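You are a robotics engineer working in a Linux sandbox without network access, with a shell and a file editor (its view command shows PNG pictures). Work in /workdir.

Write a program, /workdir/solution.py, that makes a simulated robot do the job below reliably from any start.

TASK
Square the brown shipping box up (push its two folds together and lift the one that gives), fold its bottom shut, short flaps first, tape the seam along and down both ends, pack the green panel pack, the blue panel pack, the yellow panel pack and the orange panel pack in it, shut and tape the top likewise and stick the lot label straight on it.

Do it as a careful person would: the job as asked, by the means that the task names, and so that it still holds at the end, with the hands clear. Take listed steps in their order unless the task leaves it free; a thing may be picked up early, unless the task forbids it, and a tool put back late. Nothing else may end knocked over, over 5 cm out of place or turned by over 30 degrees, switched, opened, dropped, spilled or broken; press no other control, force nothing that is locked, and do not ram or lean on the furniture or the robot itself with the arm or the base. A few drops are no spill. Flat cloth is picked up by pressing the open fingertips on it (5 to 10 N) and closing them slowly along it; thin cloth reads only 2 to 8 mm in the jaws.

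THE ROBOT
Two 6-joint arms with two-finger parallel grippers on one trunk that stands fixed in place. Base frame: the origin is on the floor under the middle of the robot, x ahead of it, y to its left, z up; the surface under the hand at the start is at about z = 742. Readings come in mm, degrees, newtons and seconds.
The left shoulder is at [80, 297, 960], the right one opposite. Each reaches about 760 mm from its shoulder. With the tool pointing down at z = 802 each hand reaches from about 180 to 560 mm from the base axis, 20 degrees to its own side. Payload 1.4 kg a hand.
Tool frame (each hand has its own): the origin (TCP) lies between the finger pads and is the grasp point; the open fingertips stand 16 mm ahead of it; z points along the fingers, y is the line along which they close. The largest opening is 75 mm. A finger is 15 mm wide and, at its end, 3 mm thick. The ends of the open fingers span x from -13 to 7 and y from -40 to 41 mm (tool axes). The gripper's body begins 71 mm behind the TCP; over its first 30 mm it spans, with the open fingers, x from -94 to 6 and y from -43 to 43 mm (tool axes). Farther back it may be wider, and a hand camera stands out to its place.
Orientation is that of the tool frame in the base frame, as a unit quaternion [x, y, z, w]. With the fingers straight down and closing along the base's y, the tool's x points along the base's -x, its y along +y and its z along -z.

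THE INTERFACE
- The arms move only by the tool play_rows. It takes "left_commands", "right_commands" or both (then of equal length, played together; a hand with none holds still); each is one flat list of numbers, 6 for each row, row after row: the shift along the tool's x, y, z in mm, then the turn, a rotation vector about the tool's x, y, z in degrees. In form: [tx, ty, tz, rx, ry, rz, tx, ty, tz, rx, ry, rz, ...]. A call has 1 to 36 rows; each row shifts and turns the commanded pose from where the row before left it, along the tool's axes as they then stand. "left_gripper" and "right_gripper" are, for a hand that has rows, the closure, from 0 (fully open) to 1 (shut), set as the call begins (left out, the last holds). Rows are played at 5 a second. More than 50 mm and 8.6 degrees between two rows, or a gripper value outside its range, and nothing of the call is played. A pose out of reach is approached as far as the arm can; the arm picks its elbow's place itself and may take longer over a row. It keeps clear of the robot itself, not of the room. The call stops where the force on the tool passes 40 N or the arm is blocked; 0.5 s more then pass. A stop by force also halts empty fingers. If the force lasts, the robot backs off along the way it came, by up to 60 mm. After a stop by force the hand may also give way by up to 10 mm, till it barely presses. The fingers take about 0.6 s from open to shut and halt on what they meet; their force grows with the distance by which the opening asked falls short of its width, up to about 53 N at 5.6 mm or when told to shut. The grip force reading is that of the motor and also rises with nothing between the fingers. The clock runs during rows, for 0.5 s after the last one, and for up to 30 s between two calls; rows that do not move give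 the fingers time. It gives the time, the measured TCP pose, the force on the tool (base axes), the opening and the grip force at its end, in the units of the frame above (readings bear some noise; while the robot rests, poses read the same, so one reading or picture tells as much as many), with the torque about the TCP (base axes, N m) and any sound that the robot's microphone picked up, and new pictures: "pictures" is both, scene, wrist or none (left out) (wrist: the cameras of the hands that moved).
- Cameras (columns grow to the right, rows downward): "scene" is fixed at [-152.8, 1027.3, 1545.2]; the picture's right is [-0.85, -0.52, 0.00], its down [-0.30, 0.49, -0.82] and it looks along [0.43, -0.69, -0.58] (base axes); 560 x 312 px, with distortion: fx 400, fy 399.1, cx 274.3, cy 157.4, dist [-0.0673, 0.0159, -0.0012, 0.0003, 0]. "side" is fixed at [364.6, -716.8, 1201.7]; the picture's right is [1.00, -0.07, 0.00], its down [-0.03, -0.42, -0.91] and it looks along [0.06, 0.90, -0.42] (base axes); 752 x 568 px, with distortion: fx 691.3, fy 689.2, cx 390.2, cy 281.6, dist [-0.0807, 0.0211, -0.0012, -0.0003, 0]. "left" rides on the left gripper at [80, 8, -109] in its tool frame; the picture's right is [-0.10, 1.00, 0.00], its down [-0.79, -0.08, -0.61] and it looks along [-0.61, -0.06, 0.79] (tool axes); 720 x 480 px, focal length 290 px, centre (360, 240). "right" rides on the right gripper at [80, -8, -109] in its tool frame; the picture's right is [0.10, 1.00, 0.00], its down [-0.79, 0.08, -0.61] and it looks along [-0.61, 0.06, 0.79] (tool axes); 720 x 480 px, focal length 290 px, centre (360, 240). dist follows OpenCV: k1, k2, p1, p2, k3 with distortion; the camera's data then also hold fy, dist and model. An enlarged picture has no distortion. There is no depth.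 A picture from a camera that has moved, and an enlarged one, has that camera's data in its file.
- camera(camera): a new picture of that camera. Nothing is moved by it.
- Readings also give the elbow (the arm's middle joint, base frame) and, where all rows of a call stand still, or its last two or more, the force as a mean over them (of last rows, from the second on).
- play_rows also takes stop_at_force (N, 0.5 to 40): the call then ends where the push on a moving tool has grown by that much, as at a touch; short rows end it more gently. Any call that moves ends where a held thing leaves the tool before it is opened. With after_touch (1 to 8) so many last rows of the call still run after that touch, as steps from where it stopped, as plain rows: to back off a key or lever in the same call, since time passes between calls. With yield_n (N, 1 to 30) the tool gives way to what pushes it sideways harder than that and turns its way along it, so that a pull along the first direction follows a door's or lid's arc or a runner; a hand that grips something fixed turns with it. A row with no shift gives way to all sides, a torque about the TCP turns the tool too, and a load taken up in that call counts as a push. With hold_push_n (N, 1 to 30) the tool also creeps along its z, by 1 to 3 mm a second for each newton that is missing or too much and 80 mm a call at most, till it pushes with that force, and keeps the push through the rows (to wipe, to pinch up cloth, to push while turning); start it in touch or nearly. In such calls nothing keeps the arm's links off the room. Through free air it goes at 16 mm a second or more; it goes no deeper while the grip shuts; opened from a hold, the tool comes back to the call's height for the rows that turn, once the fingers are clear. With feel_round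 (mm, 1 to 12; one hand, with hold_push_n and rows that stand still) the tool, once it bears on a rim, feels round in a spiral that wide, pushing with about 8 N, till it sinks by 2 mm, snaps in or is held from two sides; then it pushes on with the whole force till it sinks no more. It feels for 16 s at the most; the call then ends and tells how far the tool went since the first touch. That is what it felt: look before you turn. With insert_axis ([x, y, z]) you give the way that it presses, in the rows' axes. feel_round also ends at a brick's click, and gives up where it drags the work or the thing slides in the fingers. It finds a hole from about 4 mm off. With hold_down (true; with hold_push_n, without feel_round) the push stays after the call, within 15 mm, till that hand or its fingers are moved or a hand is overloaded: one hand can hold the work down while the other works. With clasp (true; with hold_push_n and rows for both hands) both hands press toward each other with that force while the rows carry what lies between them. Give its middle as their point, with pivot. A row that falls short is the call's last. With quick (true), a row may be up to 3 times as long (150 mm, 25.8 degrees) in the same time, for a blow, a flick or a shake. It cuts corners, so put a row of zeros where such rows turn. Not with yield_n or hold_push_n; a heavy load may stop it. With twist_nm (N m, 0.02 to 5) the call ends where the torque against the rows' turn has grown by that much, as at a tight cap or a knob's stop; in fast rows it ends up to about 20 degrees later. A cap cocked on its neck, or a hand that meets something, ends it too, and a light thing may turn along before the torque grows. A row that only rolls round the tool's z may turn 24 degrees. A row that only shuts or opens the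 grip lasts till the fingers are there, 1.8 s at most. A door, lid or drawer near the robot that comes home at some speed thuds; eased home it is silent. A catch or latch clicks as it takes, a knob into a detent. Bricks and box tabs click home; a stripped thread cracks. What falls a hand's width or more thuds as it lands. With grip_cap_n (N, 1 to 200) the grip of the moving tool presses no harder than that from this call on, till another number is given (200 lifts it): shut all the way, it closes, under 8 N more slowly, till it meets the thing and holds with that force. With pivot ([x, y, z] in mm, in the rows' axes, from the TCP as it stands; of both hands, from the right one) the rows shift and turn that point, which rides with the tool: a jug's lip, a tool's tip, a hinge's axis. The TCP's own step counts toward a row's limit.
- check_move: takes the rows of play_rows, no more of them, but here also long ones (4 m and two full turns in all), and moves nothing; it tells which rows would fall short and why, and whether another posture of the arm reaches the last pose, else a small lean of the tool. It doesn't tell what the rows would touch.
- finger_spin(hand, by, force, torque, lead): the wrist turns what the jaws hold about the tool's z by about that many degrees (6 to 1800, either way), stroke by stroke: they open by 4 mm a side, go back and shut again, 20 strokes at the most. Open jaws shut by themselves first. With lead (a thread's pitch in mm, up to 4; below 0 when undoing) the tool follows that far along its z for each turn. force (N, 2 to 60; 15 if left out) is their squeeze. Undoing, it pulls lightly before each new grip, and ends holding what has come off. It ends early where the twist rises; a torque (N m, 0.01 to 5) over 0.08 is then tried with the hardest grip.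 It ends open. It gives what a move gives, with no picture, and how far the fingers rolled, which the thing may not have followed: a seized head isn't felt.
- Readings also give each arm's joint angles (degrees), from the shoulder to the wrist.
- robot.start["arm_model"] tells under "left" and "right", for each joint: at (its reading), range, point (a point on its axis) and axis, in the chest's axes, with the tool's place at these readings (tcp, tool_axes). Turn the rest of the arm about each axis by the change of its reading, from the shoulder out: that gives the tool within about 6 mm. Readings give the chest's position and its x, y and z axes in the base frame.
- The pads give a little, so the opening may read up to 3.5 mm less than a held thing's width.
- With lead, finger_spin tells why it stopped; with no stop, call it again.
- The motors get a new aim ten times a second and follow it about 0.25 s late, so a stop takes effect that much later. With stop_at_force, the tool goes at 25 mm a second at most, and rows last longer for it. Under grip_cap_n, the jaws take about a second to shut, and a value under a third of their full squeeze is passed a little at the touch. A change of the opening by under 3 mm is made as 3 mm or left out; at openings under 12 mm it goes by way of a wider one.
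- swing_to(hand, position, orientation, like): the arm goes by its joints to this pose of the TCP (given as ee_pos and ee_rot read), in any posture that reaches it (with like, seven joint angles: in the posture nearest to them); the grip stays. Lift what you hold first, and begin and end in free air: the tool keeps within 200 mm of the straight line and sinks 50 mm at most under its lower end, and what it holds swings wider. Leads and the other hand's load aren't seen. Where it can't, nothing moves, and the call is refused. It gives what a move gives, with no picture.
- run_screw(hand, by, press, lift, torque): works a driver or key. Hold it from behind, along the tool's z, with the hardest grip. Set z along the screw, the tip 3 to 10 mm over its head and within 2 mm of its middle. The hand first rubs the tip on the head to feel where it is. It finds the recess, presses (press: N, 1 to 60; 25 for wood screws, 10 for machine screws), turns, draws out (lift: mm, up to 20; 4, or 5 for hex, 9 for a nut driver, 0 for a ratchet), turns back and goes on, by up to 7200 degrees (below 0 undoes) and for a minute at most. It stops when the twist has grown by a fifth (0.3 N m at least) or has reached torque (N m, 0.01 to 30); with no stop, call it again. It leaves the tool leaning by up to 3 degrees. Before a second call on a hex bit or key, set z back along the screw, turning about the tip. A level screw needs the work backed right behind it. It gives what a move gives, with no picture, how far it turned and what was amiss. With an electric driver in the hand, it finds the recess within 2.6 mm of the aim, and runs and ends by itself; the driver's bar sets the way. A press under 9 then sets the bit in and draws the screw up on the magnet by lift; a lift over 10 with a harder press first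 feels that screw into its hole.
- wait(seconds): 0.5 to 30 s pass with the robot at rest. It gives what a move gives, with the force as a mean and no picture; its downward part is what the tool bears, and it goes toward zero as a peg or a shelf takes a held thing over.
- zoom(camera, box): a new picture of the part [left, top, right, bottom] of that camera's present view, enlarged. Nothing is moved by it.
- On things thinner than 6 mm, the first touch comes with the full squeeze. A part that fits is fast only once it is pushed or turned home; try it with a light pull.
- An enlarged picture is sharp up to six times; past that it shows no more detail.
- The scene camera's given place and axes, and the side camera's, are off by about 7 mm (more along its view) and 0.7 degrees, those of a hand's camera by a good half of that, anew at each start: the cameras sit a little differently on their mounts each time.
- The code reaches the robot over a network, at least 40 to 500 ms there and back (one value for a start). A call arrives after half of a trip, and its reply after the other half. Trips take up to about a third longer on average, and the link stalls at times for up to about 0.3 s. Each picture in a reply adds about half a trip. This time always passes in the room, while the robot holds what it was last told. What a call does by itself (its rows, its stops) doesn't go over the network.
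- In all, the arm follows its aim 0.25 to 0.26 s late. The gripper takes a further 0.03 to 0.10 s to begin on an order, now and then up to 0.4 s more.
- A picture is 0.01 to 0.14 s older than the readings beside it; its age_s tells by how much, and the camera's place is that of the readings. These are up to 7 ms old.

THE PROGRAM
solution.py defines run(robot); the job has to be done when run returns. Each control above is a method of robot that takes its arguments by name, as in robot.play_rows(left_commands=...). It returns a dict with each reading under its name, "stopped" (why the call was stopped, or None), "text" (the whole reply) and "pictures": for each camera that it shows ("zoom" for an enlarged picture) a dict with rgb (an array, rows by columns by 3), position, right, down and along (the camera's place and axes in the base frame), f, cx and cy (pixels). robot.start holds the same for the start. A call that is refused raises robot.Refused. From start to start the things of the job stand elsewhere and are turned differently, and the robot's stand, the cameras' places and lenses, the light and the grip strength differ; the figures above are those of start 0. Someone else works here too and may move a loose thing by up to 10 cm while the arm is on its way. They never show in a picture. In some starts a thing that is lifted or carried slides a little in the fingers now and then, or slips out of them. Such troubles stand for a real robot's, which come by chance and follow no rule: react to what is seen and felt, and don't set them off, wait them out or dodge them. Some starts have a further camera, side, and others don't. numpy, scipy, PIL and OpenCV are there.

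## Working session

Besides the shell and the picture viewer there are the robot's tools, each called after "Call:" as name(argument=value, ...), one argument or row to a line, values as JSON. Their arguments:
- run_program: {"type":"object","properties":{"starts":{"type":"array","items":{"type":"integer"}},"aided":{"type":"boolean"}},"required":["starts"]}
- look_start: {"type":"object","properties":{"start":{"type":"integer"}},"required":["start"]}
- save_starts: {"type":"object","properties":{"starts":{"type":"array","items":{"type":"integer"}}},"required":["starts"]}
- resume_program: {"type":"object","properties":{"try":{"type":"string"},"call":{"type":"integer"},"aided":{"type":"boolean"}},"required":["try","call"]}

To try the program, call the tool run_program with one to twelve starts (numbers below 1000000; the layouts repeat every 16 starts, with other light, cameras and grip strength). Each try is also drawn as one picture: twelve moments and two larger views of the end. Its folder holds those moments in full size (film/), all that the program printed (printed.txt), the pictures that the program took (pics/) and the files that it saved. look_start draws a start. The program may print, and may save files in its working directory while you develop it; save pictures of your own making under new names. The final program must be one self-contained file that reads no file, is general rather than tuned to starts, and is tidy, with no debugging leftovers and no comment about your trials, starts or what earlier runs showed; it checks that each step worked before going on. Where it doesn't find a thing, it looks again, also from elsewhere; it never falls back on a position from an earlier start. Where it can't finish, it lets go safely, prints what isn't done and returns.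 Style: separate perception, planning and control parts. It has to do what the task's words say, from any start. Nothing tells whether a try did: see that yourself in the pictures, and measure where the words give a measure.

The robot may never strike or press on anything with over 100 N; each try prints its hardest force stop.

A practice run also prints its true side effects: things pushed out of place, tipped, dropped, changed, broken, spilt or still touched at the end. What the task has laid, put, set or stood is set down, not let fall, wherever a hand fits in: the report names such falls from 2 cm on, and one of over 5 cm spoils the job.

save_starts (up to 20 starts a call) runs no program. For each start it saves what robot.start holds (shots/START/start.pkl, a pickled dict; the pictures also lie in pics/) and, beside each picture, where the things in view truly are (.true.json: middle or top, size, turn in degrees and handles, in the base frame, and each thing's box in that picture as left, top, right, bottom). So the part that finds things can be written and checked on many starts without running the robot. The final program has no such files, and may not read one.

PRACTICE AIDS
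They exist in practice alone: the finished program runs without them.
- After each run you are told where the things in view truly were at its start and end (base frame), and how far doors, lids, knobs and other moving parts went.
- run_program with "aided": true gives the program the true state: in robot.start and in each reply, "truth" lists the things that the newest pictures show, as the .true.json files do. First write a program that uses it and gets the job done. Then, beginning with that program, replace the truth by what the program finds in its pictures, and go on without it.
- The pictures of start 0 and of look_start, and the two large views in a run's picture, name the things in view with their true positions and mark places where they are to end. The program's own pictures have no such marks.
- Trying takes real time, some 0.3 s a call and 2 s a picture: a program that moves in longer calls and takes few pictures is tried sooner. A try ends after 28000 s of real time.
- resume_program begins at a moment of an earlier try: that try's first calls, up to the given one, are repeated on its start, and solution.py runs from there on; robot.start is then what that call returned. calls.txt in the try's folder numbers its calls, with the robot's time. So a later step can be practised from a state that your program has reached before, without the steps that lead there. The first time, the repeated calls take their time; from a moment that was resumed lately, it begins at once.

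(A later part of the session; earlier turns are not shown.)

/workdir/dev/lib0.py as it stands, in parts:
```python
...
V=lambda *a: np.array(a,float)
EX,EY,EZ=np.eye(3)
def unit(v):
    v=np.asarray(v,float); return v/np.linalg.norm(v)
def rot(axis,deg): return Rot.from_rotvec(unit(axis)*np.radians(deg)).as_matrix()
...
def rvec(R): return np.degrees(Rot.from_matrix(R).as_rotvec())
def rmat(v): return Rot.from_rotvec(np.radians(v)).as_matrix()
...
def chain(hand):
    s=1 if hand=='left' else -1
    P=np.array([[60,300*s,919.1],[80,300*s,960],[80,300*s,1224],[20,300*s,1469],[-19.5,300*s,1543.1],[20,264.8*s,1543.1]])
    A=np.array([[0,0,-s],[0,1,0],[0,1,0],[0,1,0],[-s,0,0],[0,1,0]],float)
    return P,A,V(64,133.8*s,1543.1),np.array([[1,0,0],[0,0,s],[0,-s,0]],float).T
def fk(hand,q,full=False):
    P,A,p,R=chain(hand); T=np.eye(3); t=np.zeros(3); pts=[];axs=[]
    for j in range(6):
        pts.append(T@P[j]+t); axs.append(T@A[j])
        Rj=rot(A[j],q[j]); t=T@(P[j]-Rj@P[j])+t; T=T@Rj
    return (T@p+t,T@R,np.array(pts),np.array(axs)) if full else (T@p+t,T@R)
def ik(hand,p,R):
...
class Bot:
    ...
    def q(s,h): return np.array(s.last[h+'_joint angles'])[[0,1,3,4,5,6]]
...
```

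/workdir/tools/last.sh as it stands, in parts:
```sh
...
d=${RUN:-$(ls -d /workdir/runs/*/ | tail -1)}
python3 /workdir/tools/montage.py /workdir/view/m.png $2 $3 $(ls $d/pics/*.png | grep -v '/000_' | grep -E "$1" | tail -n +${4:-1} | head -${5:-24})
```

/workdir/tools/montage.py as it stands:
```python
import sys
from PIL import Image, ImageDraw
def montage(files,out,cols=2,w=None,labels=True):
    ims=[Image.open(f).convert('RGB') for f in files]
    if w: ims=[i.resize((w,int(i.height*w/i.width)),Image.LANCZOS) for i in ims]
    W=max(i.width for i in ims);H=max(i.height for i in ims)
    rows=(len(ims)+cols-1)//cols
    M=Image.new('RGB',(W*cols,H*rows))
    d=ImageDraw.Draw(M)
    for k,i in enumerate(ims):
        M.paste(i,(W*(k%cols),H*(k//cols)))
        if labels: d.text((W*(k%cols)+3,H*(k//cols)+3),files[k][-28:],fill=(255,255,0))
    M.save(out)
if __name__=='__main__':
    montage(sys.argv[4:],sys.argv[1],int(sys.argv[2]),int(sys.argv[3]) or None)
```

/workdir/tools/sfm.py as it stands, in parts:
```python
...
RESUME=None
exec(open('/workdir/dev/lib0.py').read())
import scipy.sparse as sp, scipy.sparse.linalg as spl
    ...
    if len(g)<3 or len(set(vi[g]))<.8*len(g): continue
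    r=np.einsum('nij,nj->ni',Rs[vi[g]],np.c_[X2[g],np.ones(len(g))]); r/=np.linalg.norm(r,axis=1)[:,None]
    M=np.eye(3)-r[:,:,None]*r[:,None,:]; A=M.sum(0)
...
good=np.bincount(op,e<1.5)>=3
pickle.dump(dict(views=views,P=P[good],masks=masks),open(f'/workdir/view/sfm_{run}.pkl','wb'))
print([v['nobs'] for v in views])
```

```bash
cd /workdir; cat > tools/fitkin.py <<'EOF'
import sys
RESUME=None
exec(open('/workdir/dev/lib0.py').read())
np.set_printoptions(precision=2)
def torques(h,q):
    p,R,P,A=fk(h,q,True); W=p-44*R[:,0]-166.25*R[:,2]
    ms=[(1,1.24,(P[1]+P[2])/2),(2,.85,(P[2]+P[3])/2),(3,.46,(P[3]+W)/2),(4,.35,W+10*R[:,2]),(5,.5,W+75*R[:,2]+8*R[:,0])]
    return np.array([sum(np.cross((c-P[j])/1000,V(0,0,-9.81*m))@A[j] for k,m,c in ms if k>=j) for j in range(6)])
for run in sys.argv[1:]:
    D=pickle.load(open(f'/workdir/view/sfm_{run}.pkl','rb')); vs=[v for v in D['views'] if v['nobs']>=60]
    prev={}
    for v in D['views']:
        v['q']=ik(v['h'],v['tp'],v['tR'])[0]; v['tau']=torques(v['h'],v['q']); v['dir']=np.sign(v['q']-prev.get(v['h'],v['q'])); prev[v['h']]=v['q']
        v['mc']=v['tR'].T@(v['c']-v['tp']); v['mR']=v['tR'].T@v['R']
    NP=36
    def res(x):
        G=rmat(x[:3]); out=[]
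        for v in vs:
            y=(x[7:7+NP] if v['h']=='left' else x[7+NP:]); o,k,bl,m,bs,dr=y.reshape(6,6)
            p,R=fk(v['h'],v['q']+o+k*v['tau']+bl*np.tanh(v['tau']/.03)+dr*v['dir'])
            c=p+R@(v['mc']+m[:3]); Rc=R@rmat(m[3:])@v['mR']
            b0=V(60,300 if v['h']=='left' else -300,919); B=rmat(bs[3:]); c=B@(c-b0)+b0+bs[:3]; Rc=B@Rc
            C=G@(v['C']-V(400,0,740))*(1+x[6]/100)+V(400,0,740)+x[3:6]
            out.append(np.r_[C-c,rvec(G@v['Rs']@Rc.T)*5])
        return np.array(out).ravel()
    n=7+2*NP; x0=np.zeros(n); r0=res(x0); J=np.column_stack([(res(x0+np.eye(n)[i]*.01)-r0)/.01 for i in range(n)])
    for mode in ('o','om','omk','omkb','omkbd','omkbs'):
        sd=np.r_[[3]*6,np.array([1.]*6)*('k' in mode),np.array([1.]*6)*('b' in mode),np.array([6]*3+[3]*3)*('m' in mode),np.array([5]*3+[1]*3)*('s' in mode),np.array([1.]*6)*('d' in mode)]+1e-4
        W=1/np.r_[[100]*7,sd,sd]**2; x=x0.copy()
        for it in range(8):
            r=res(x); w=np.repeat(1/(1+(r.reshape(-1,6)**2).sum(1)/9),6) if it>1 else np.ones(len(r))
            x-=np.linalg.solve(J.T@(J*w[:,None])+np.diag(W),J.T@(w*r)+W*x)
        o=res(x).reshape(-1,6)
        print(run,mode,'pos',np.percentile(np.linalg.norm(o[:,:3],axis=1),[50,90]),'rot',np.percentile(np.linalg.norm(o[:,3:],axis=1)/5,[50,90]),'gauge',x[:7])
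        if mode in('omk','omkb'):
            for y in(x[7:7+NP],x[7+NP:]): print('    ',*y.reshape(6,6)[[0,1,2,3]])
        if mode=='omkb': pickle.dump(x,open(f'/workdir/view/kin_{run}.pkl','wb'))
EOF
(python3 tools/fitkin.py 007_start0 > /tmp/a & python3 tools/fitkin.py 007_start5 > /tmp/b; wait; cat /tmp/a /tmp/b)
```

```text
007_start0 o pos [3.49 6.74] rot [0.48 0.77] gauge [ -0.57  -1.28  -1.97   8.79 -22.32   3.41  -0.67]
007_start0 om pos [1.22 2.32] rot [0.22 0.39] gauge [ -0.37  -1.78  -2.06  11.44 -20.13   1.17  -0.85]
007_start0 omk pos [1.18 2.16] rot [0.18 0.27] gauge [ -0.36  -1.57  -2.04   9.87 -20.2    0.05  -0.79]
     [ 3.21  0.24 -0.84 -4.4   1.26 -1.85] [0.   0.05 0.07 0.4  0.35 0.34] [ 0.  0. -0.  0.  0.  0.] [-1.08 -0.8   1.28 -0.33  0.27  2.12]
     [-1.89  0.49 -0.44  2.78  1.61 -1.79] [ 0.    0.03  0.02  0.77  1.82 -0.05] [ 0.  0. -0.  0.  0. -0.] [ 3.15 -2.54  4.52  0.25  0.06 -0.5 ]
007_start0 omkb pos [1.18 2.1 ] rot [0.17 0.25] gauge [ -0.36  -1.57  -2.06   9.76 -20.24  -0.02  -0.8 ]
     [ 3.22  0.2  -0.73 -4.39  1.27 -1.86] [0.   0.05 0.07 0.33 0.08 0.03] [ 0.    0.02 -0.08  0.03  0.06  0.1 ] [-1.07 -0.8   1.33 -0.32  0.27  2.12]
     [-1.89  0.43 -0.24  2.74  1.61 -1.78] [ 0.    0.03 -0.01  0.53  1.18  0.02] [ 0.    0.05 -0.03  0.13  0.15 -0.01] [ 3.12 -2.52  4.52  0.24  0.04 -0.49]
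007_start0 omkbd pos [1.01 1.98] rot [0.13 0.25] gauge [ -0.35  -1.56  -2.05   9.91 -20.2    0.39  -0.89]
007_start0 omkbs pos [0.73 1.41] rot [0.14 0.19] gauge [ -1.09  -1.98  -1.97  10.4  -22.79   5.09  -1.02]
007_start5 o pos [2.46 6.71] rot [0.26 0.4 ] gauge [  0.1    1.69  -1.49 -13.57 -11.5   -7.1    1.86]
007_start5 om pos [1.21 2.25] rot [0.18 0.31] gauge [  0.14   1.6   -1.15 -13.04  -8.01  -9.72   2.33]
007_start5 omk pos [0.87 1.91] rot [0.14 0.25] gauge [  0.14   1.9   -1.09 -15.39  -7.63 -10.91   2.37]
     [ 1.46 -0.2   0.28  0.05 -0.53 -1.5 ] [0.   0.06 0.   0.51 0.67 0.29] [ 0. -0.  0.  0.  0.  0.] [ 5.52  0.29 -4.43 -0.04 -0.05  1.62]
     [-1.89  0.13  0.41  4.36 -1.06 -1.14] [0.   0.04 0.04 0.5  1.31 0.59] [0. 0. 0. 0. 0. 0.] [ 0.38 -1.14  1.81  0.01  0.04 -0.64]
007_start5 omkb pos [0.89 1.94] rot [0.13 0.2 ] gauge [  0.13   1.94  -1.09 -15.79  -7.72 -11.17   2.37]
     [ 1.49 -0.19  0.38 -0.03 -0.54 -1.47] [ 0.    0.07 -0.02  0.41  0.19  0.02] [ 0.   -0.02  0.04  0.12  0.11  0.07] [ 5.53  0.3  -4.41 -0.04 -0.06  1.6 ]
     [-1.88  0.13  0.55  4.33 -1.06 -1.14] [0.   0.03 0.01 0.34 0.75 0.03] [0.   0.01 0.06 0.1  0.12 0.13] [ 0.43 -1.15  1.78  0.02  0.03 -0.63]
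007_start5 omkbd pos [0.63 1.42] rot [0.08 0.16] gauge [  0.14   2.    -1.07 -15.82  -7.58 -11.08   2.21]
007_start5 omkbs pos [0.78 1.6 ] rot [0.13 0.2 ] gauge [  0.16   2.27  -0.88 -16.63  -6.47 -13.43   2.43]
```

```bash
cd /workdir; cat > tools/ortho.py <<'EOF'
import sys,cv2
RESUME=None
exec(open('/workdir/dev/lib0.py').read())
outs=[]
for run in ('007_start0','007_start5'):
    D=pickle.load(open(f'/workdir/view/sfm_{run}.pkl','rb')); x=pickle.load(open(f'/workdir/view/kin_{run}.pkl','rb'))
    G=rmat(x[:3]); T=lambda p:(p-V(400,0,740))@G.T*(1+x[6]/100)+V(400,0,740)+x[3:6]
    P=T(D['P']); c=P[(P[:,2]>790)&(P[:,0]>560)&(P[:,0]<950)&(abs(P[:,1])<300)]
    for k in range(6):
        m=c.mean(0); n=np.linalg.svd(c-m,full_matrices=False)[2][2]; d=(c-m)@n; c=c[abs(d)<max(2,2*d.std())]
    n*=np.sign(n[2]); print(run,'card n',n.round(3).tolist(),'min',c.min(0),'max',c.max(0),'x at table y=0',(m@n-740*n[2])/n[0])
    print(' z hist',np.histogram(P[:,2],np.arange(730,790,3))[0])
    xs,ys=np.meshgrid(np.arange(900,100,-1.),np.arange(560,-560,-1.),indexing='ij'); Q=np.stack([xs,ys,xs*0+742],-1)
    st=[]
    for v in D['views']:
        if v['nobs']<60: continue
        d=(Q-T(v['C']))@(G@v['Rs']); z=np.maximum(d[...,2],1); u=(360+290.4*d[...,0]/z-.5).astype('f4'); w=(240+290.4*d[...,1]/z-.5).astype('f4')
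        im=cv2.remap(v['rgb'],u,w,1); m=cv2.remap(D['masks'][v['h']],u,w,0)*(z>1)
        wt=m*((T(v['C'])[2]-742)/np.linalg.norm(Q-T(v['C']),axis=2))**30
        st=[st[0]+im*wt[...,None],st[1]+wt] if st else [im*wt[...,None],wt]
    o=(st[0]/(st[1][...,None]+1e-30)).astype('u1')
    for X in range(200,900,100): cv2.putText(o,str(X),(0,900-X),0,.4,(255,255,0)); cv2.line(o,(30,900-X),(45,900-X),(255,255,0))
    for Y in range(-500,600,100): cv2.putText(o,'|'+str(Y),(560-Y,790),0,.4,(255,255,0))
    outs.append(o)
cv2.imwrite('/workdir/view/m.png',np.hstack(outs)[...,::-1])
EOF
python3 tools/ortho.py
```

```text
007_start0 card n [-0.858, -0.053, 0.51] min [ 676.7 -165.9  791.2] max [809.6 255.8 993.4] x at table y=0 657.890732225978
 z hist [ 15  20  21  22  36  92 113  25  23  12  10  15  15  16  55 130  14  14  13]
007_start5 card n [-0.846, -0.155, 0.51] min [ 654.7 -146.7  791.6] max [837.8 283.3 997. ] x at table y=0 660.104860210304
 z hist [  6  12  11  18  19  63 125  84  17  17  17   8   9  13  20  70 109  10   7]
```

View /workdir/view/m.png

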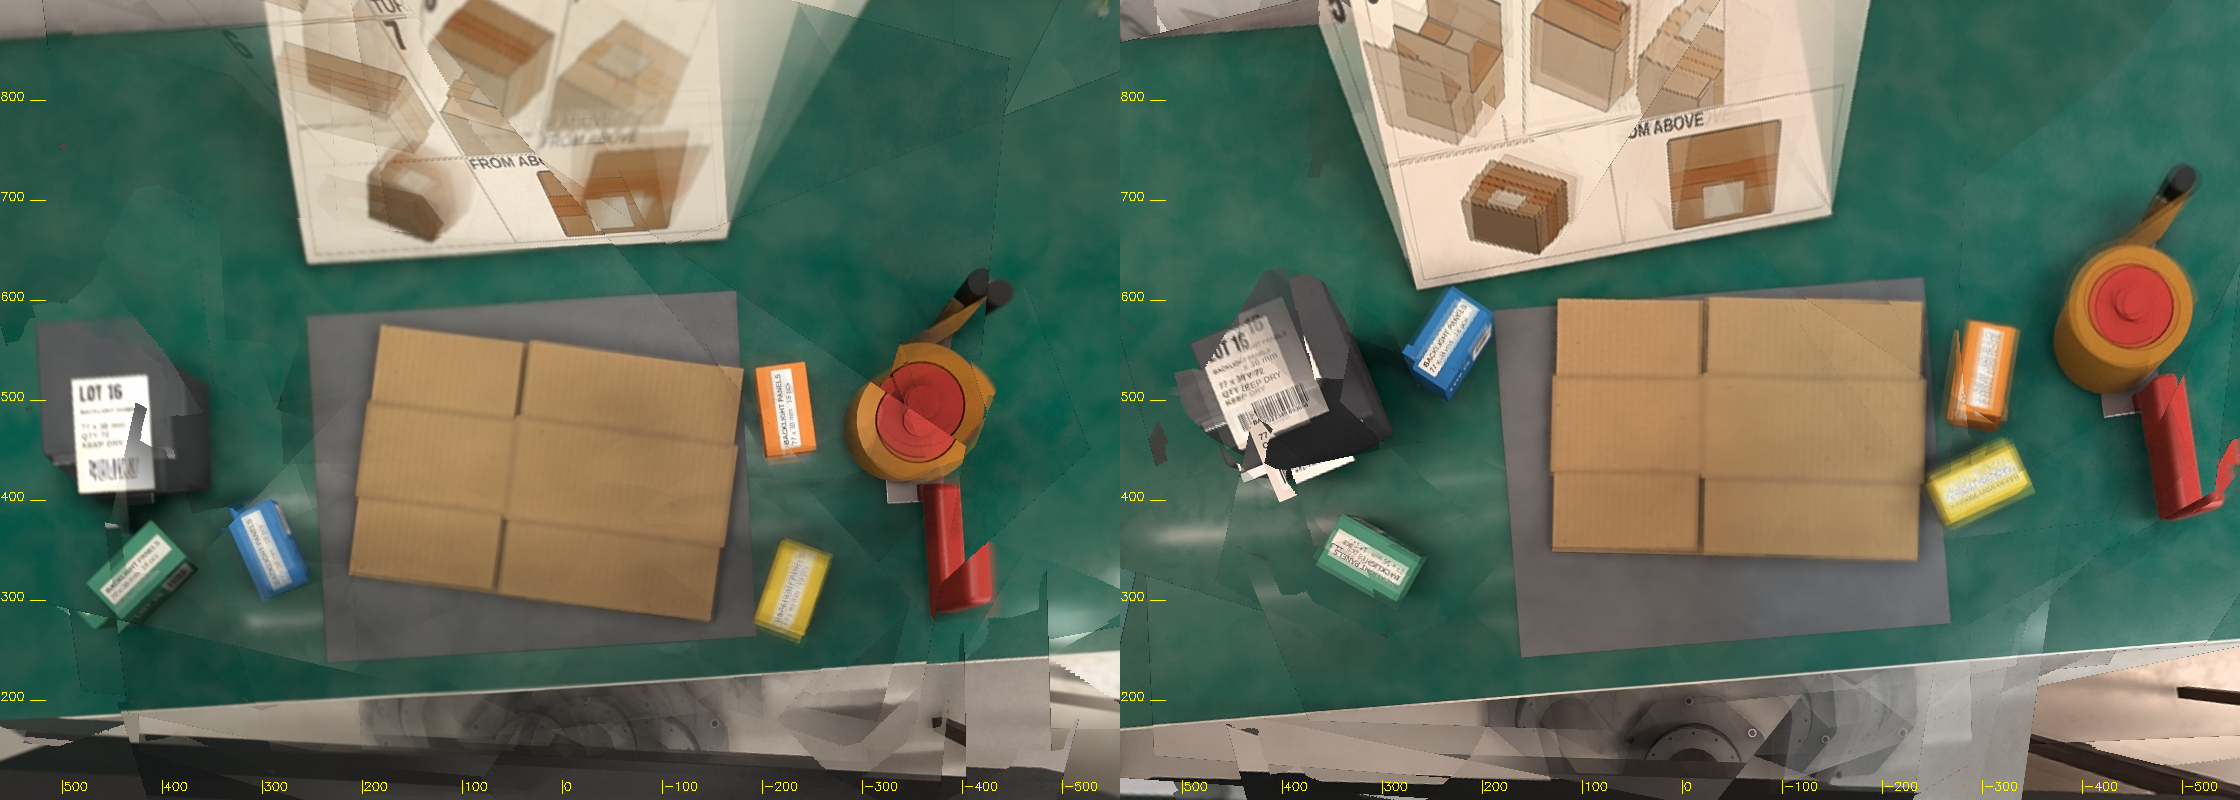

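```bash
cd /workdir; cat > tools/fitkin2.py <<'EOF'
import sys
RESUME=None
exec(open('/workdir/dev/lib0.py').read())
np.set_printoptions(precision=2)
src=open('/workdir/tools/fitkin.py').read(); exec(src[src.index('def torques'):src.index('for run in')])
def fk2(h,q,E):
    P,A,p,R=chain(h); T=np.eye(3); t=np.zeros(3)
    for j in range(6):
        t=t+T@E[j,:3]; D=rmat(E[j,3:]); t=t+T@(P[j]-D@P[j]); T=T@D
        Rj=rot(A[j],q[j]); t=T@(P[j]-Rj@P[j])+t; T=T@Rj
    return T@p+t,T@R
for run in sys.argv[1:]:
    D=pickle.load(open(f'/workdir/view/sfm_{run}.pkl','rb')); vs=[v for v in D['views'] if v['nobs']>=60]
    prev={}
    for v in D['views']:
        v['q']=ik(v['h'],v['tp'],v['tR'])[0]; v['tau']=torques(v['h'],v['q']); v['dir']=np.sign(v['q']-prev.get(v['h'],v['q'])); prev[v['h']]=v['q']
        v['mc']=v['tR'].T@(v['c']-v['tp']); v['mR']=v['tR'].T@v['R']
    NP=72
    def res(x,tcp=False):
        G=rmat(x[:3]); out=[]
        for v in vs:
            y=(x[7:7+NP] if v['h']=='left' else x[7+NP:]).reshape(12,6); o,k,bl,m,dr,gain=y[:6]
            p,R=fk2(v['h'],v['q']+o+k*v['tau']+bl*np.tanh(v['tau']/.03)+dr*v['dir']+gain*v['q']/100,y[6:])
            c=p+R@(v['mc']+m[:3]); Rc=R@rmat(m[3:])@v['mR']
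            C=G@(v['C']-V(400,0,740))*(1+x[6]/100)+V(400,0,740)+x[3:6]
            out.append(np.r_[C-c,rvec(G@v['Rs']@Rc.T)*5] if not tcp else p-v['tp'])
        return np.array(out).ravel()
    n=7+2*NP; x0=np.zeros(n); r0=res(x0); J=np.column_stack([(res(x0+np.eye(n)[i]*.01)-r0)/.01 for i in range(n)])
    for mode in ('kbd','kbds','kbdsl','kbdsa','kbdsg','kbdslag'):
        one=np.ones(6)
        sd=np.r_[one*3,one*('k' in mode),one*.2*('b' in mode),[3]*3,[1]*3,one*.2*('d' in mode),one*('g' in mode),np.array([20]*3+[2]*3)*('s' in mode),np.tile([2*('l' in mode)]*3+[.5*('a' in mode)]*3,5)]+1e-4
        W=1/np.r_[[100]*7,sd,sd]**2; x=x0.copy()
        for it in range(8):
            r=res(x); w=np.repeat(1/(1+(r.reshape(-1,6)**2).sum(1)/4),6)*4 if it>1 else np.ones(len(r))
            x-=np.linalg.solve(J.T@(J*w[:,None])+np.diag(W),J.T@(w*r)+W*x)
        o=res(x).reshape(-1,6)
        print(run,mode,'pos',np.percentile(np.linalg.norm(o[:,:3],axis=1),[50,90]),'rot',np.percentile(np.linalg.norm(o[:,3:],axis=1)/5,[50,90]),'gauge',x[:7])
        if mode in('kbds',):
            for y in(x[7:7+NP],x[7+NP:]): print('    ',*y.reshape(12,6)[[0,3,6]]); print('       ',*y.reshape(12,6)[[1,2,4]])
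EOF
(python3 tools/fitkin2.py 007_start0 > /tmp/a & python3 tools/fitkin2.py 007_start5 > /tmp/b; wait; cat /tmp/a /tmp/b)
```

```text
007_start0 kbd pos [0.99 2.12] rot [0.12 0.24] gauge [ -0.34  -1.54  -2.04   9.78 -19.89   0.27  -0.89]
007_start0 kbds pos [0.57 1.01] rot [0.08 0.17] gauge [-1.5  -3.36  1.14 14.87 -5.04 13.64 -1.11]
     [-0.08  0.35 -0.18 -4.65  1.32 -3.06] [-1.06 -3.2   0.65 -0.34  0.28  1.08] [-16.17  -4.02  -4.72  -1.52  -2.18   0.03]
        [0.   0.06 0.04 0.41 0.99 0.15] [ 0.    0.   -0.    0.04  0.09  0.08] [-0.11 -0.   -0.01  0.   -0.   -0.01]
     [ 0.65 -0.19 -0.49  3.28  1.8  -2.62] [ 3.67 -1.4   1.37  0.28 -0.   -0.05] [15.57  4.22  4.18 -1.15 -1.29  0.29]
        [ 0.    0.05  0.    0.4   0.64 -0.  ] [ 0.   -0.   -0.    0.13  0.11  0.03] [-0.12 -0.02  0.    0.   -0.02 -0.03]
007_start0 kbdsl pos [0.54 0.97] rot [0.08 0.16] gauge [-0.1  -4.19  2.09 16.02  5.26 18.48 -1.4 ]
007_start0 kbdsa pos [0.55 1.04] rot [0.07 0.15] gauge [-1.45 -4.86  0.44 18.97 -8.58 22.86 -1.12]
007_start0 kbdsg pos [0.56 1.  ] rot [0.08 0.17] gauge [-1.55 -3.65  1.56 15.55 -2.63 15.56 -1.16]
007_start0 kbdslag pos [0.55 0.98] rot [0.08 0.14] gauge [-0.79 -5.74  1.4  19.7  -0.87 28.52 -1.42]
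007_start5 kbd pos [0.63 1.46] rot [0.08 0.16] gauge [  0.14   2.03  -1.1  -16.13  -7.85 -11.01   2.17]
007_start5 kbds pos [0.59 1.29] rot [0.08 0.17] gauge [ 2.46 -0.04  1.87 -9.22 16.15  0.74  2.23]
     [-0.99  0.19  0.29 -0.23 -0.56 -2.28] [ 5.38 -1.58 -3.49 -0.03 -0.06  0.76] [-15.73  -0.48  13.88   2.33  -2.12   0.42]
        [0.   0.05 0.03 0.32 0.62 0.1 ] [0.   0.   0.   0.12 0.1  0.07] [-0.11 -0.    0.01 -0.02 -0.02 -0.  ]
     [ 0.76 -0.01  0.49  4.54 -1.13 -1.54] [ 0.28 -0.19  0.95  0.01  0.01 -0.14] [ 16.1   -0.17 -13.91   2.22  -1.89   0.34]
        [ 0.    0.04 -0.01  0.32  0.37  0.04] [ 0.   -0.    0.    0.1   0.11  0.03] [-0.12 -0.03  0.   -0.01 -0.04 -0.02]
007_start5 kbdsl pos [0.55 1.18] rot [0.07 0.17] gauge [  4.49   0.6    2.54 -11.98  25.58  -2.75   2.16]
007_start5 kbdsa pos [0.56 1.19] rot [0.07 0.16] gauge [ 3.   -0.4   1.   -8.01 12.86  2.42  2.24]
007_start5 kbdsg pos [0.52 1.23] rot [0.08 0.15] gauge [  2.28   1.26   0.61 -12.94   8.43  -7.02   2.31]
007_start5 kbdslag pos [0.52 1.14] rot [0.08 0.15] gauge [ 3.4   0.02 -0.62 -9.18  4.42 -1.39  2.34]
```

```bash
cd /workdir; cat > tools/anchor.py <<'EOF'
import sys,cv2,json,glob
RESUME=None
exec(open('/workdir/dev/lib0.py').read())
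np.set_printoptions(precision=2)
src=open('/workdir/tools/fitkin.py').read(); exec(src[src.index('def torques'):src.index('for run in')])
src=open('/workdir/tools/fitkin2.py').read(); exec(src[src.index('def fk2'):src.index('for run in sys')])
for run in sys.argv[1:]:
    D=pickle.load(open(f'/workdir/view/sfm_{run}.pkl','rb')); vs=[v for v in D['views'] if v['nobs']>=60]
    T={}
    for f in glob.glob(f'/workdir/shots/{run[9:]}/pics/*.true.json'):
        for t in json.load(open(f))['things']: T[t['name']]=t
    A=[];B=[]
    for n,t in T.items():
        if not n.endswith('pack'): continue
        g=V(*t['centre'])+20*EZ; P=D['P']; near=P[np.linalg.norm(P-g,axis=1)<55]; p=np.median(near,0) if len(near) else g
        for it in range(3):
            rays=[]
            for v in vs:
                if (v['C'][2]-p[2])/np.linalg.norm(v['C']-p)<.55: continue
                k=np.arange(-55,55.1,.5); xs,ys=np.meshgrid(k,k); Q=p+np.stack([xs,ys,0*xs],-1)
                d=(Q-v['C'])@v['Rs']; z=np.maximum(d[...,2],1); u=(360+290.4*d[...,0]/z-.5).astype('f4'); w=(240+290.4*d[...,1]/z-.5).astype('f4')
                im=cv2.remap(v['rgb'],u,w,1).astype(float); m=cv2.remap(D['masks'][v['h']],u,w,0)
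                wh=((im.min(2)>.68*im.max(2))&(im.max(2)>120)).astype('u1'); wh=cv2.morphologyEx(wh,cv2.MORPH_CLOSE,np.ones((7,7)))
                for c in cv2.findContours(wh,0,1)[0]:
                    (cx,cy),(a,b),_=cv2.minAreaRect(c); a,b=max(a,b)/2,min(a,b)/2
                    if 58<a<75 and 16<b<28 and m[int(cy),int(cx)]: rays.append((v['C'],unit(p+V(cx/2-55,cy/2-55,0)-v['C']),a,b))
            if len(rays)<3: break
            w=np.ones(len(rays)); C=np.array([r[0] for r in rays]); r=np.array([r[1] for r in rays]); M=np.eye(3)-r[:,:,None]*r[:,None,:]
            for k in range(6):
                p=np.linalg.solve((M*w[:,None,None]).sum(0),np.einsum('n,nij,nj->i',w,M,C)); e=np.linalg.norm(np.einsum('nij,nj->ni',M,p-C),axis=1); w=1/(1+e**2)
        print(n,len(rays),p,g,np.median(e))
        if len(rays)>=3: A.append(p);B.append(g)
    A=np.array(A);B=np.array(B); a,b=A-A.mean(0),B-B.mean(0); G=Rot.align_vectors(b,a)[0].as_matrix(); s=np.sqrt((b**2).sum()/(a**2).sum())
    print('scale',s,'res',(a@G.T*s-b).ravel())
    for v in vs:
        v['C']=G@(v['C']-A.mean(0))*s+B.mean(0); v['Rs']=G@v['Rs']
        v['q']=ik(v['h'],v['tp'],v['tR'])[0]; v['tau']=torques(v['h'],v['q']); v['mc']=v['tR'].T@(v['c']-v['tp']); v['mR']=v['tR'].T@v['R']
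    for h in('left','right'):
        hv=[v for v in vs if v['h']==h]
        def res(x,tcp=False):
            out=[]
            for v in hv:
                E=np.zeros((6,6)); E[0]=x[12:18]
                p,R=fk2(h,v['q']+x[:6]+V(0,.05,.03,.4,.6,.2)*v['tau']+V(0,0,0,.1,.1,.06)*np.tanh(v['tau']/.03),E)
                out.append(np.r_[v['C']-p-R@(v['mc']+x[6:9]),rvec(v['Rs']@(R@rmat(x[9:12])@v['mR']).T)*5] if not tcp else p-v['tp'])
            return np.array(out).ravel()
        n=18; x=np.zeros(n); r0=res(x); J=np.column_stack([(res(x+np.eye(n)[i]*.01)-r0)/.01 for i in range(n)])
        W=1/np.r_[[5]*6,[3]*3,[.4]*3,[20]*3,1,1,.01]**2
        for it in range(8):
            r=res(x); w=np.repeat(1/(1+(r.reshape(-1,6)**2).sum(1)/4),6)*4 if it>1 else np.ones(len(r))
            x-=np.linalg.solve(J.T@(J*w[:,None])+np.diag(W),J.T@(w*r)+W*x)
        o=res(x).reshape(-1,6); e=res(x,True).reshape(-1,3)
        print(h,*x.reshape(3,6),'res',np.median(np.linalg.norm(o[:,:3],axis=1)).round(2),'tcp err',e.mean(0),e.std(0))
EOF
(python3 tools/anchor.py 007_start0 > /tmp/a & python3 tools/anchor.py 007_start5 > /tmp/b; wait; cat /tmp/a /tmp/b)
```

```text
Traceback (most recent call last):
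  File "/workdir/tools/anchor.py", line 31, in <module>
    print(n,len(rays),p,g,np.median(e))
                                    ^
NameError: name 'e' is not defined. Did you mean: 're'?
Traceback (most recent call last):
  File "/workdir/tools/anchor.py", line 31, in <module>
    print(n,len(rays),p,g,np.median(e))
                                    ^
NameError: name 'e' is not defined. Did you mean: 're'?
```

```bash
cd /workdir; sed -i 's/for it in range(3):/e=[0]\n        for it in range(3):/; s/if 58<a<75 and 16<b<28 and/if 52<a<80 and 12<b<32 and/; s/print(n,len(rays),p,g,np.median(e))/print(n,len(rays),p,g,np.median(e),np.median([r[2:] for r in rays] or [0],0))/' tools/anchor.py; (python3 tools/anchor.py 007_start0 > /tmp/a 2>&1 & python3 tools/anchor.py 007_start5 > /tmp/b 2>&1; wait; cat /tmp/a /tmp/b)
```

```text
green panel pack 3 [296.68 428.55 781.3 ] [298. 418. 780.] 0.23576630199709592 [75.4  21.93]
blue panel pack 9 [332.7  308.37 779.09] [335. 299. 780.] 0.120924394860152 [73.79 20.35]
yellow panel pack 27 [ 311.31 -214.72  778.64] [ 322. -218.  781.] 0.14904213282596437 [72.69 18.45]
orange panel pack 25 [ 485.69 -201.07  770.8 ] [ 494. -202.  780.] 0.20279314169022292 [71.48 18.97]
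scale 0.9886387572390751 res [-0.18 -0.35  0.1   0.24  0.37 -0.12 -0.21 -0.03  0.    0.15  0.01  0.02]
left [ 0.16  0.27 -0.08 -4.71  1.3  -3.91] [-1.09 -5.07  1.42 -0.33  0.28  0.22] [-18.78  -5.36   1.04  -0.2   -0.98  -0.  ] res 0.65 tcp err [-4.77 -9.63  5.92] [4.06 5.95 5.57]
right [ 0.72 -0.34 -0.51  3.24  1.78 -2.67] [ 3.41 -1.36  1.82  0.29 -0.01  0.02] [10.6   2.37 -3.57  0.05 -0.14  0.  ] res 0.9 tcp err [ 1.25 -2.98 -6.2 ] [1.7  3.74 3.12]
green panel pack 2 [357.19 288.14 785.9 ] [349. 305. 780.] 0.0 [63.99 24.2 ]
blue panel pack 13 [552.98 234.42 791.01] [552. 241. 780.] 0.4347396719743308 [71.28 19.65]
yellow panel pack 21 [ 431.41 -277.96  790.81] [ 434. -283.  781.] 0.1408087434242627 [70.32 18.38]
orange panel pack 15 [ 530.83 -282.4   791.73] [ 535. -287.  780.] 0.18470056279289188 [72.2  18.47]
scale 1.0205068009125213 res [ 0.05 -0.05 -0.   -0.28 -0.26  0.    0.23  0.31 -0.  ]
left [-0.2   0.08  0.4  -0.29 -0.55 -2.89] [ 5.28 -3.04 -2.68 -0.04 -0.04  0.15] [ 1.06 -1.45 -1.68 -0.03 -0.96  0.  ] res 0.71 tcp err [-1.52  0.67 -2.04] [1.49 1.1  1.06]
right [-0.15 -0.32  0.51  4.5  -1.13 -1.7 ] [ 0.14  0.19  1.41  0.03  0.04 -0.02] [20.36 -1.49 -5.59 -0.14 -0.73 -0.  ] res 0.83 tcp err [ 1.95 -8.02 -7.98] [3.3  5.46 5.22]
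```

```bash
cd /workdir
cat > /tmp/t.py <<'EOF'
import cv2
RESUME=None
exec(open('/workdir/dev/lib0.py').read())
np.set_printoptions(precision=4)
o=[]
for run in ('007_start0','007_start5'):
    D=pickle.load(open(f'/workdir/view/sfm_{run}.pkl','rb'))
    for h in('left','right'):
        vs=[v for v in D['views'] if v['h']==h]
        print(h,np.mean([v['tR'].T@(v['c']-v['tp']) for v in vs],0),Rot.from_matrix([v['tR'].T@v['R'] for v in vs]).mean().as_matrix().T.ravel())
        g=np.percentile(np.array([v['rgb'].max(2) for v in vs[::4]]),85,axis=0).astype('u1')
        o.append(cv2.resize(g[180:300,240:480],None,fx=3,fy=3,interpolation=cv2.INTER_NEAREST))
cv2.imwrite('/workdir/view/m.png',np.vstack([np.hstack(o[:2]),np.hstack(o[2:])]))
EOF
python3 /tmp/t.py
```

```text
left [  81.2418    9.1545 -110.0319] [-0.0965  0.9953 -0.0002 -0.7872 -0.0764 -0.612  -0.6091 -0.059   0.7909]
right [  80.1164   -7.8092 -109.2411] [ 0.098   0.9952 -0.0002 -0.7872  0.0774 -0.6119 -0.6089  0.0601  0.791 ]
left [  81.2076    9.1491 -110.0632] [-0.0968  0.9953 -0.0003 -0.7871 -0.0767 -0.6121 -0.6092 -0.059   0.7908]
right [  80.1064   -7.8717 -109.168 ] [ 0.098   0.9952 -0.0004 -0.7867  0.0773 -0.6124 -0.6094  0.0603  0.7905]
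```

View /workdir/view/m.png

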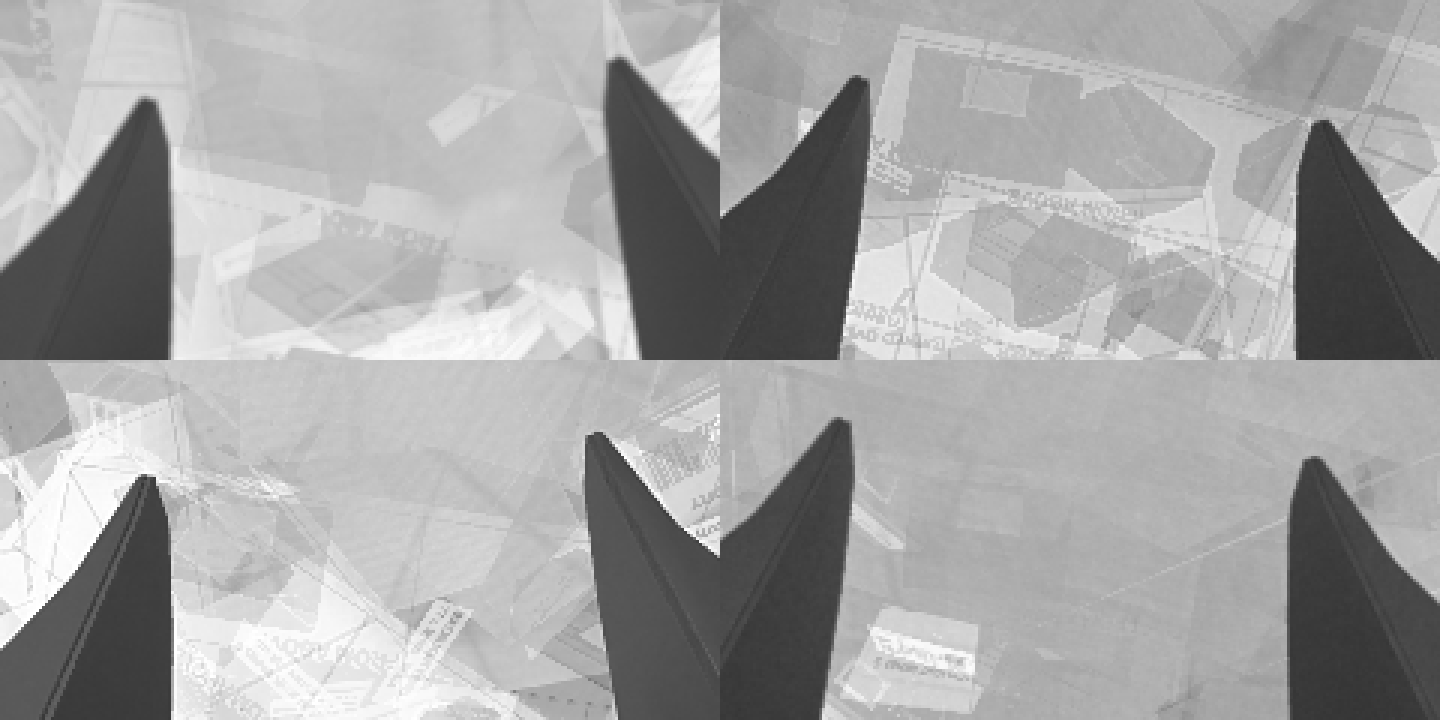

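Call:
save_starts(
  starts=[116,117,118,119,120,121,122,123,124,125,126,127,128,129,130,131,132,133,134,135],
)

```text
shots/116: start.pkl, pics/000_scene.true.json, pics/000_right.true.json, pics/000_left.true.json, pics/000_side.true.json
shots/117: start.pkl, pics/000_scene.true.json, pics/000_right.true.json, pics/000_left.true.json, pics/000_side.true.json
shots/118: start.pkl, pics/000_scene.true.json, pics/000_right.true.json, pics/000_left.true.json, pics/000_side.true.json
shots/119: start.pkl, pics/000_scene.true.json, pics/000_right.true.json, pics/000_left.true.json, pics/000_side.true.json
shots/120: start.pkl, pics/000_scene.true.json, pics/000_right.true.json, pics/000_left.true.json, pics/000_side.true.json
shots/121: start.pkl, pics/000_scene.true.json, pics/000_right.true.json, pics/000_left.true.json, pics/000_side.true.json
shots/122: start.pkl, pics/000_scene.true.json, pics/000_right.true.json, pics/000_left.true.json, pics/000_side.true.json
shots/123: start.pkl, pics/000_scene.true.json, pics/000_right.true.json, pics/000_left.true.json, pics/000_side.true.json
shots/124: start.pkl, pics/000_scene.true.json, pics/000_right.true.json, pics/000_left.true.json, pics/000_side.true.json
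shots/125: start.pkl, pics/000_scene.true.json, pics/000_right.true.json, pics/000_left.true.json, pics/000_side.true.json
shots/126: start.pkl, pics/000_scene.true.json, pics/000_right.true.json, pics/000_left.true.json, pics/000_side.true.json
shots/127: start.pkl, pics/000_scene.true.json, pics/000_right.true.json, pics/000_left.true.json, pics/000_side.true.json
shots/128: start.pkl, pics/000_scene.true.json, pics/000_right.true.json, pics/000_left.true.json, pics/000_side.true.json
shots/129: start.pkl, pics/000_scene.true.json, pics/000_right.true.json, pics/000_left.true.json, pics/000_side.true.json
shots/130: start.pkl, pics/000_scene.true.json, pics/000_right.true.json, pics/000_left.true.json, pics/000_side.true.json
shots/131: start.pkl, pics/000_scene.true.json, pics/000_right.true.json, pics/000_left.true.json, pics/000_side.true.json
shots/132: start.pkl, pics/000_scene.true.json, pics/000_right.true.json, pics/000_left.true.json, pics/000_side.true.json
shots/133: start.pkl, pics/000_scene.true.json, pics/000_right.true.json, pics/000_left.true.json, pics/000_side.true.json
shots/134: start.pkl, pics/000_scene.true.json, pics/000_right.true.json, pics/000_left.true.json, pics/000_side.true.json
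shots/135: start.pkl, pics/000_scene.true.json, pics/000_right.true.json, pics/000_left.true.json, pics/000_side.true.json
```

```bash
cd /workdir; cat > /tmp/t.py <<'EOF'
import cv2,glob,json
RESUME=None
exec(open('/workdir/dev/lib0.py').read())
np.set_printoptions(precision=2)
def tips(score):
    # score: <0.5 inside finger
    big=cv2.resize(score.astype('f4'),None,fx=4,fy=4,interpolation=cv2.INTER_LINEAR)<.5
    big[:175*4]=0; big[270*4:]=0; big[:,:255*4]=0; big[:,470*4:]=0
    n,lab=cv2.connectedComponents(cv2.morphologyEx(big.astype('u1'),cv2.MORPH_OPEN,np.ones((5,5))))
    out=[]
    for x in (275,455):
        m=lab==lab[265*4,x*4]; ys,xs=np.nonzero(m); top=ys.min(); sel=ys<top+8*4
        out+=[(xs[sel].mean()+.5)/4,top/4,sel.sum()/16]
    return out
R={'left':[],'right':[]}
for d in sorted(glob.glob('/workdir/shots/*')):
    s=pickle.load(open(d+'/start.pkl','rb'))
    for h in R:
        im=cv2.GaussianBlur(s['pictures'][h]['rgb'].astype('f4'),(0,0),.6); f=np.median(np.r_[im[240:260,275:285].reshape(-1,3),im[240:260,448:456].reshape(-1,3)],0)
        dd=np.linalg.norm(im-f,axis=2); bg=np.median(np.r_[dd[185:195,280:300].ravel(),dd[180:190,435:455].ravel()])
        t=tips(dd/bg)
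        if bg>45 and 30<t[2]<80 and 30<t[5]<80: R[h].append(t)
for h,(c,M) in {'left':(V(81.2,9.15,-110.05),[[-.0967,.9953,0],[-.7872,-.0766,-.612],[-.6092,-.059,.7908]]),'right':(V(80.1,-7.85,-109.2),[[.098,.9952,0],[-.787,.0773,-.6121],[-.6091,.0602,.7908]])}.items():
    a=np.array(R[h]); print(h,len(a),a.mean(0),a.std(0))
    for u,v in (a.mean(0)[:2],a.mean(0)[3:5]):
        r=np.array(M).T@V((u-360)/290.4,(v-240)/290.4,1); print('   ',c+r*(15.5-c[2])/r[2],c+r*(16-c[2])/r[2])
for d in (0,128,5,117,133,13,125):
    T={}
    for f in glob.glob(f'/workdir/shots/{d}/pics/*.true.json'):
        for t in json.load(open(f))['things']: T[t['name']]=t
    print(d,[(T[k]['centre'],T[k]['yaw']) for k in('brown shipping box','blue panel pack','lot label') if k in T])
EOF
python3 /tmp/t.py; python3 tools/montage.py view/m.png 4 400 $(for i in 3 6 7 10 12 13 14 15; do echo shots/$i/pics/000_right.png; done)
```

```text
left 13 [280.44 216.6   65.12 445.03 195.65  71.38] [ 4.46 13.58 11.54  9.73 10.51  4.21]
    [  3.6 -39.5  15.5] [  3.29 -39.69  16.  ]
    [ 7.75 43.81 15.5 ] [ 7.46 43.95 16.  ]
right 24 [286.39 194.19  65.1  430.84 200.27  61.65] [35.09  8.78 10.32 38.62 15.99 15.37]
    [  8.46 -36.55  15.5 ] [  8.17 -36.67  16.  ]
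    [12.01 33.84 15.5 ] [11.74 34.01 16.  ]
0 [([430.0, 105.0, 744.0], -94.0), ([335.0, 299.0, 760.0], 27.0), ([397.0, 425.0, 815.0], -84.0)]
128 [([430.0, 105.0, 744.0], -94.0), ([335.0, 299.0, 760.0], 27.0), ([397.0, 425.0, 815.0], -84.0)]
5 [([485.0, 28.0, 744.0], -90.0), ([552.0, 241.0, 760.0], -32.0), ([458.0, 355.0, 815.0], -66.0)]
117 [([485.0, 28.0, 744.0], -90.0), ([552.0, 241.0, 760.0], -32.0), ([458.0, 355.0, 815.0], -66.0)]
133 [([485.0, 28.0, 744.0], -90.0), ([552.0, 241.0, 760.0], -32.0), ([458.0, 355.0, 815.0], -66.0)]
13 [([308.0, 2.0, 744.0], -82.0), ([295.0, 290.0, 760.0], -140.0), ([400.0, 327.0, 815.0], -69.0)]
125 [([308.0, 2.0, 744.0], -82.0), ([295.0, 290.0, 760.0], -140.0), ([400.0, 327.0, 815.0], -69.0)]
```

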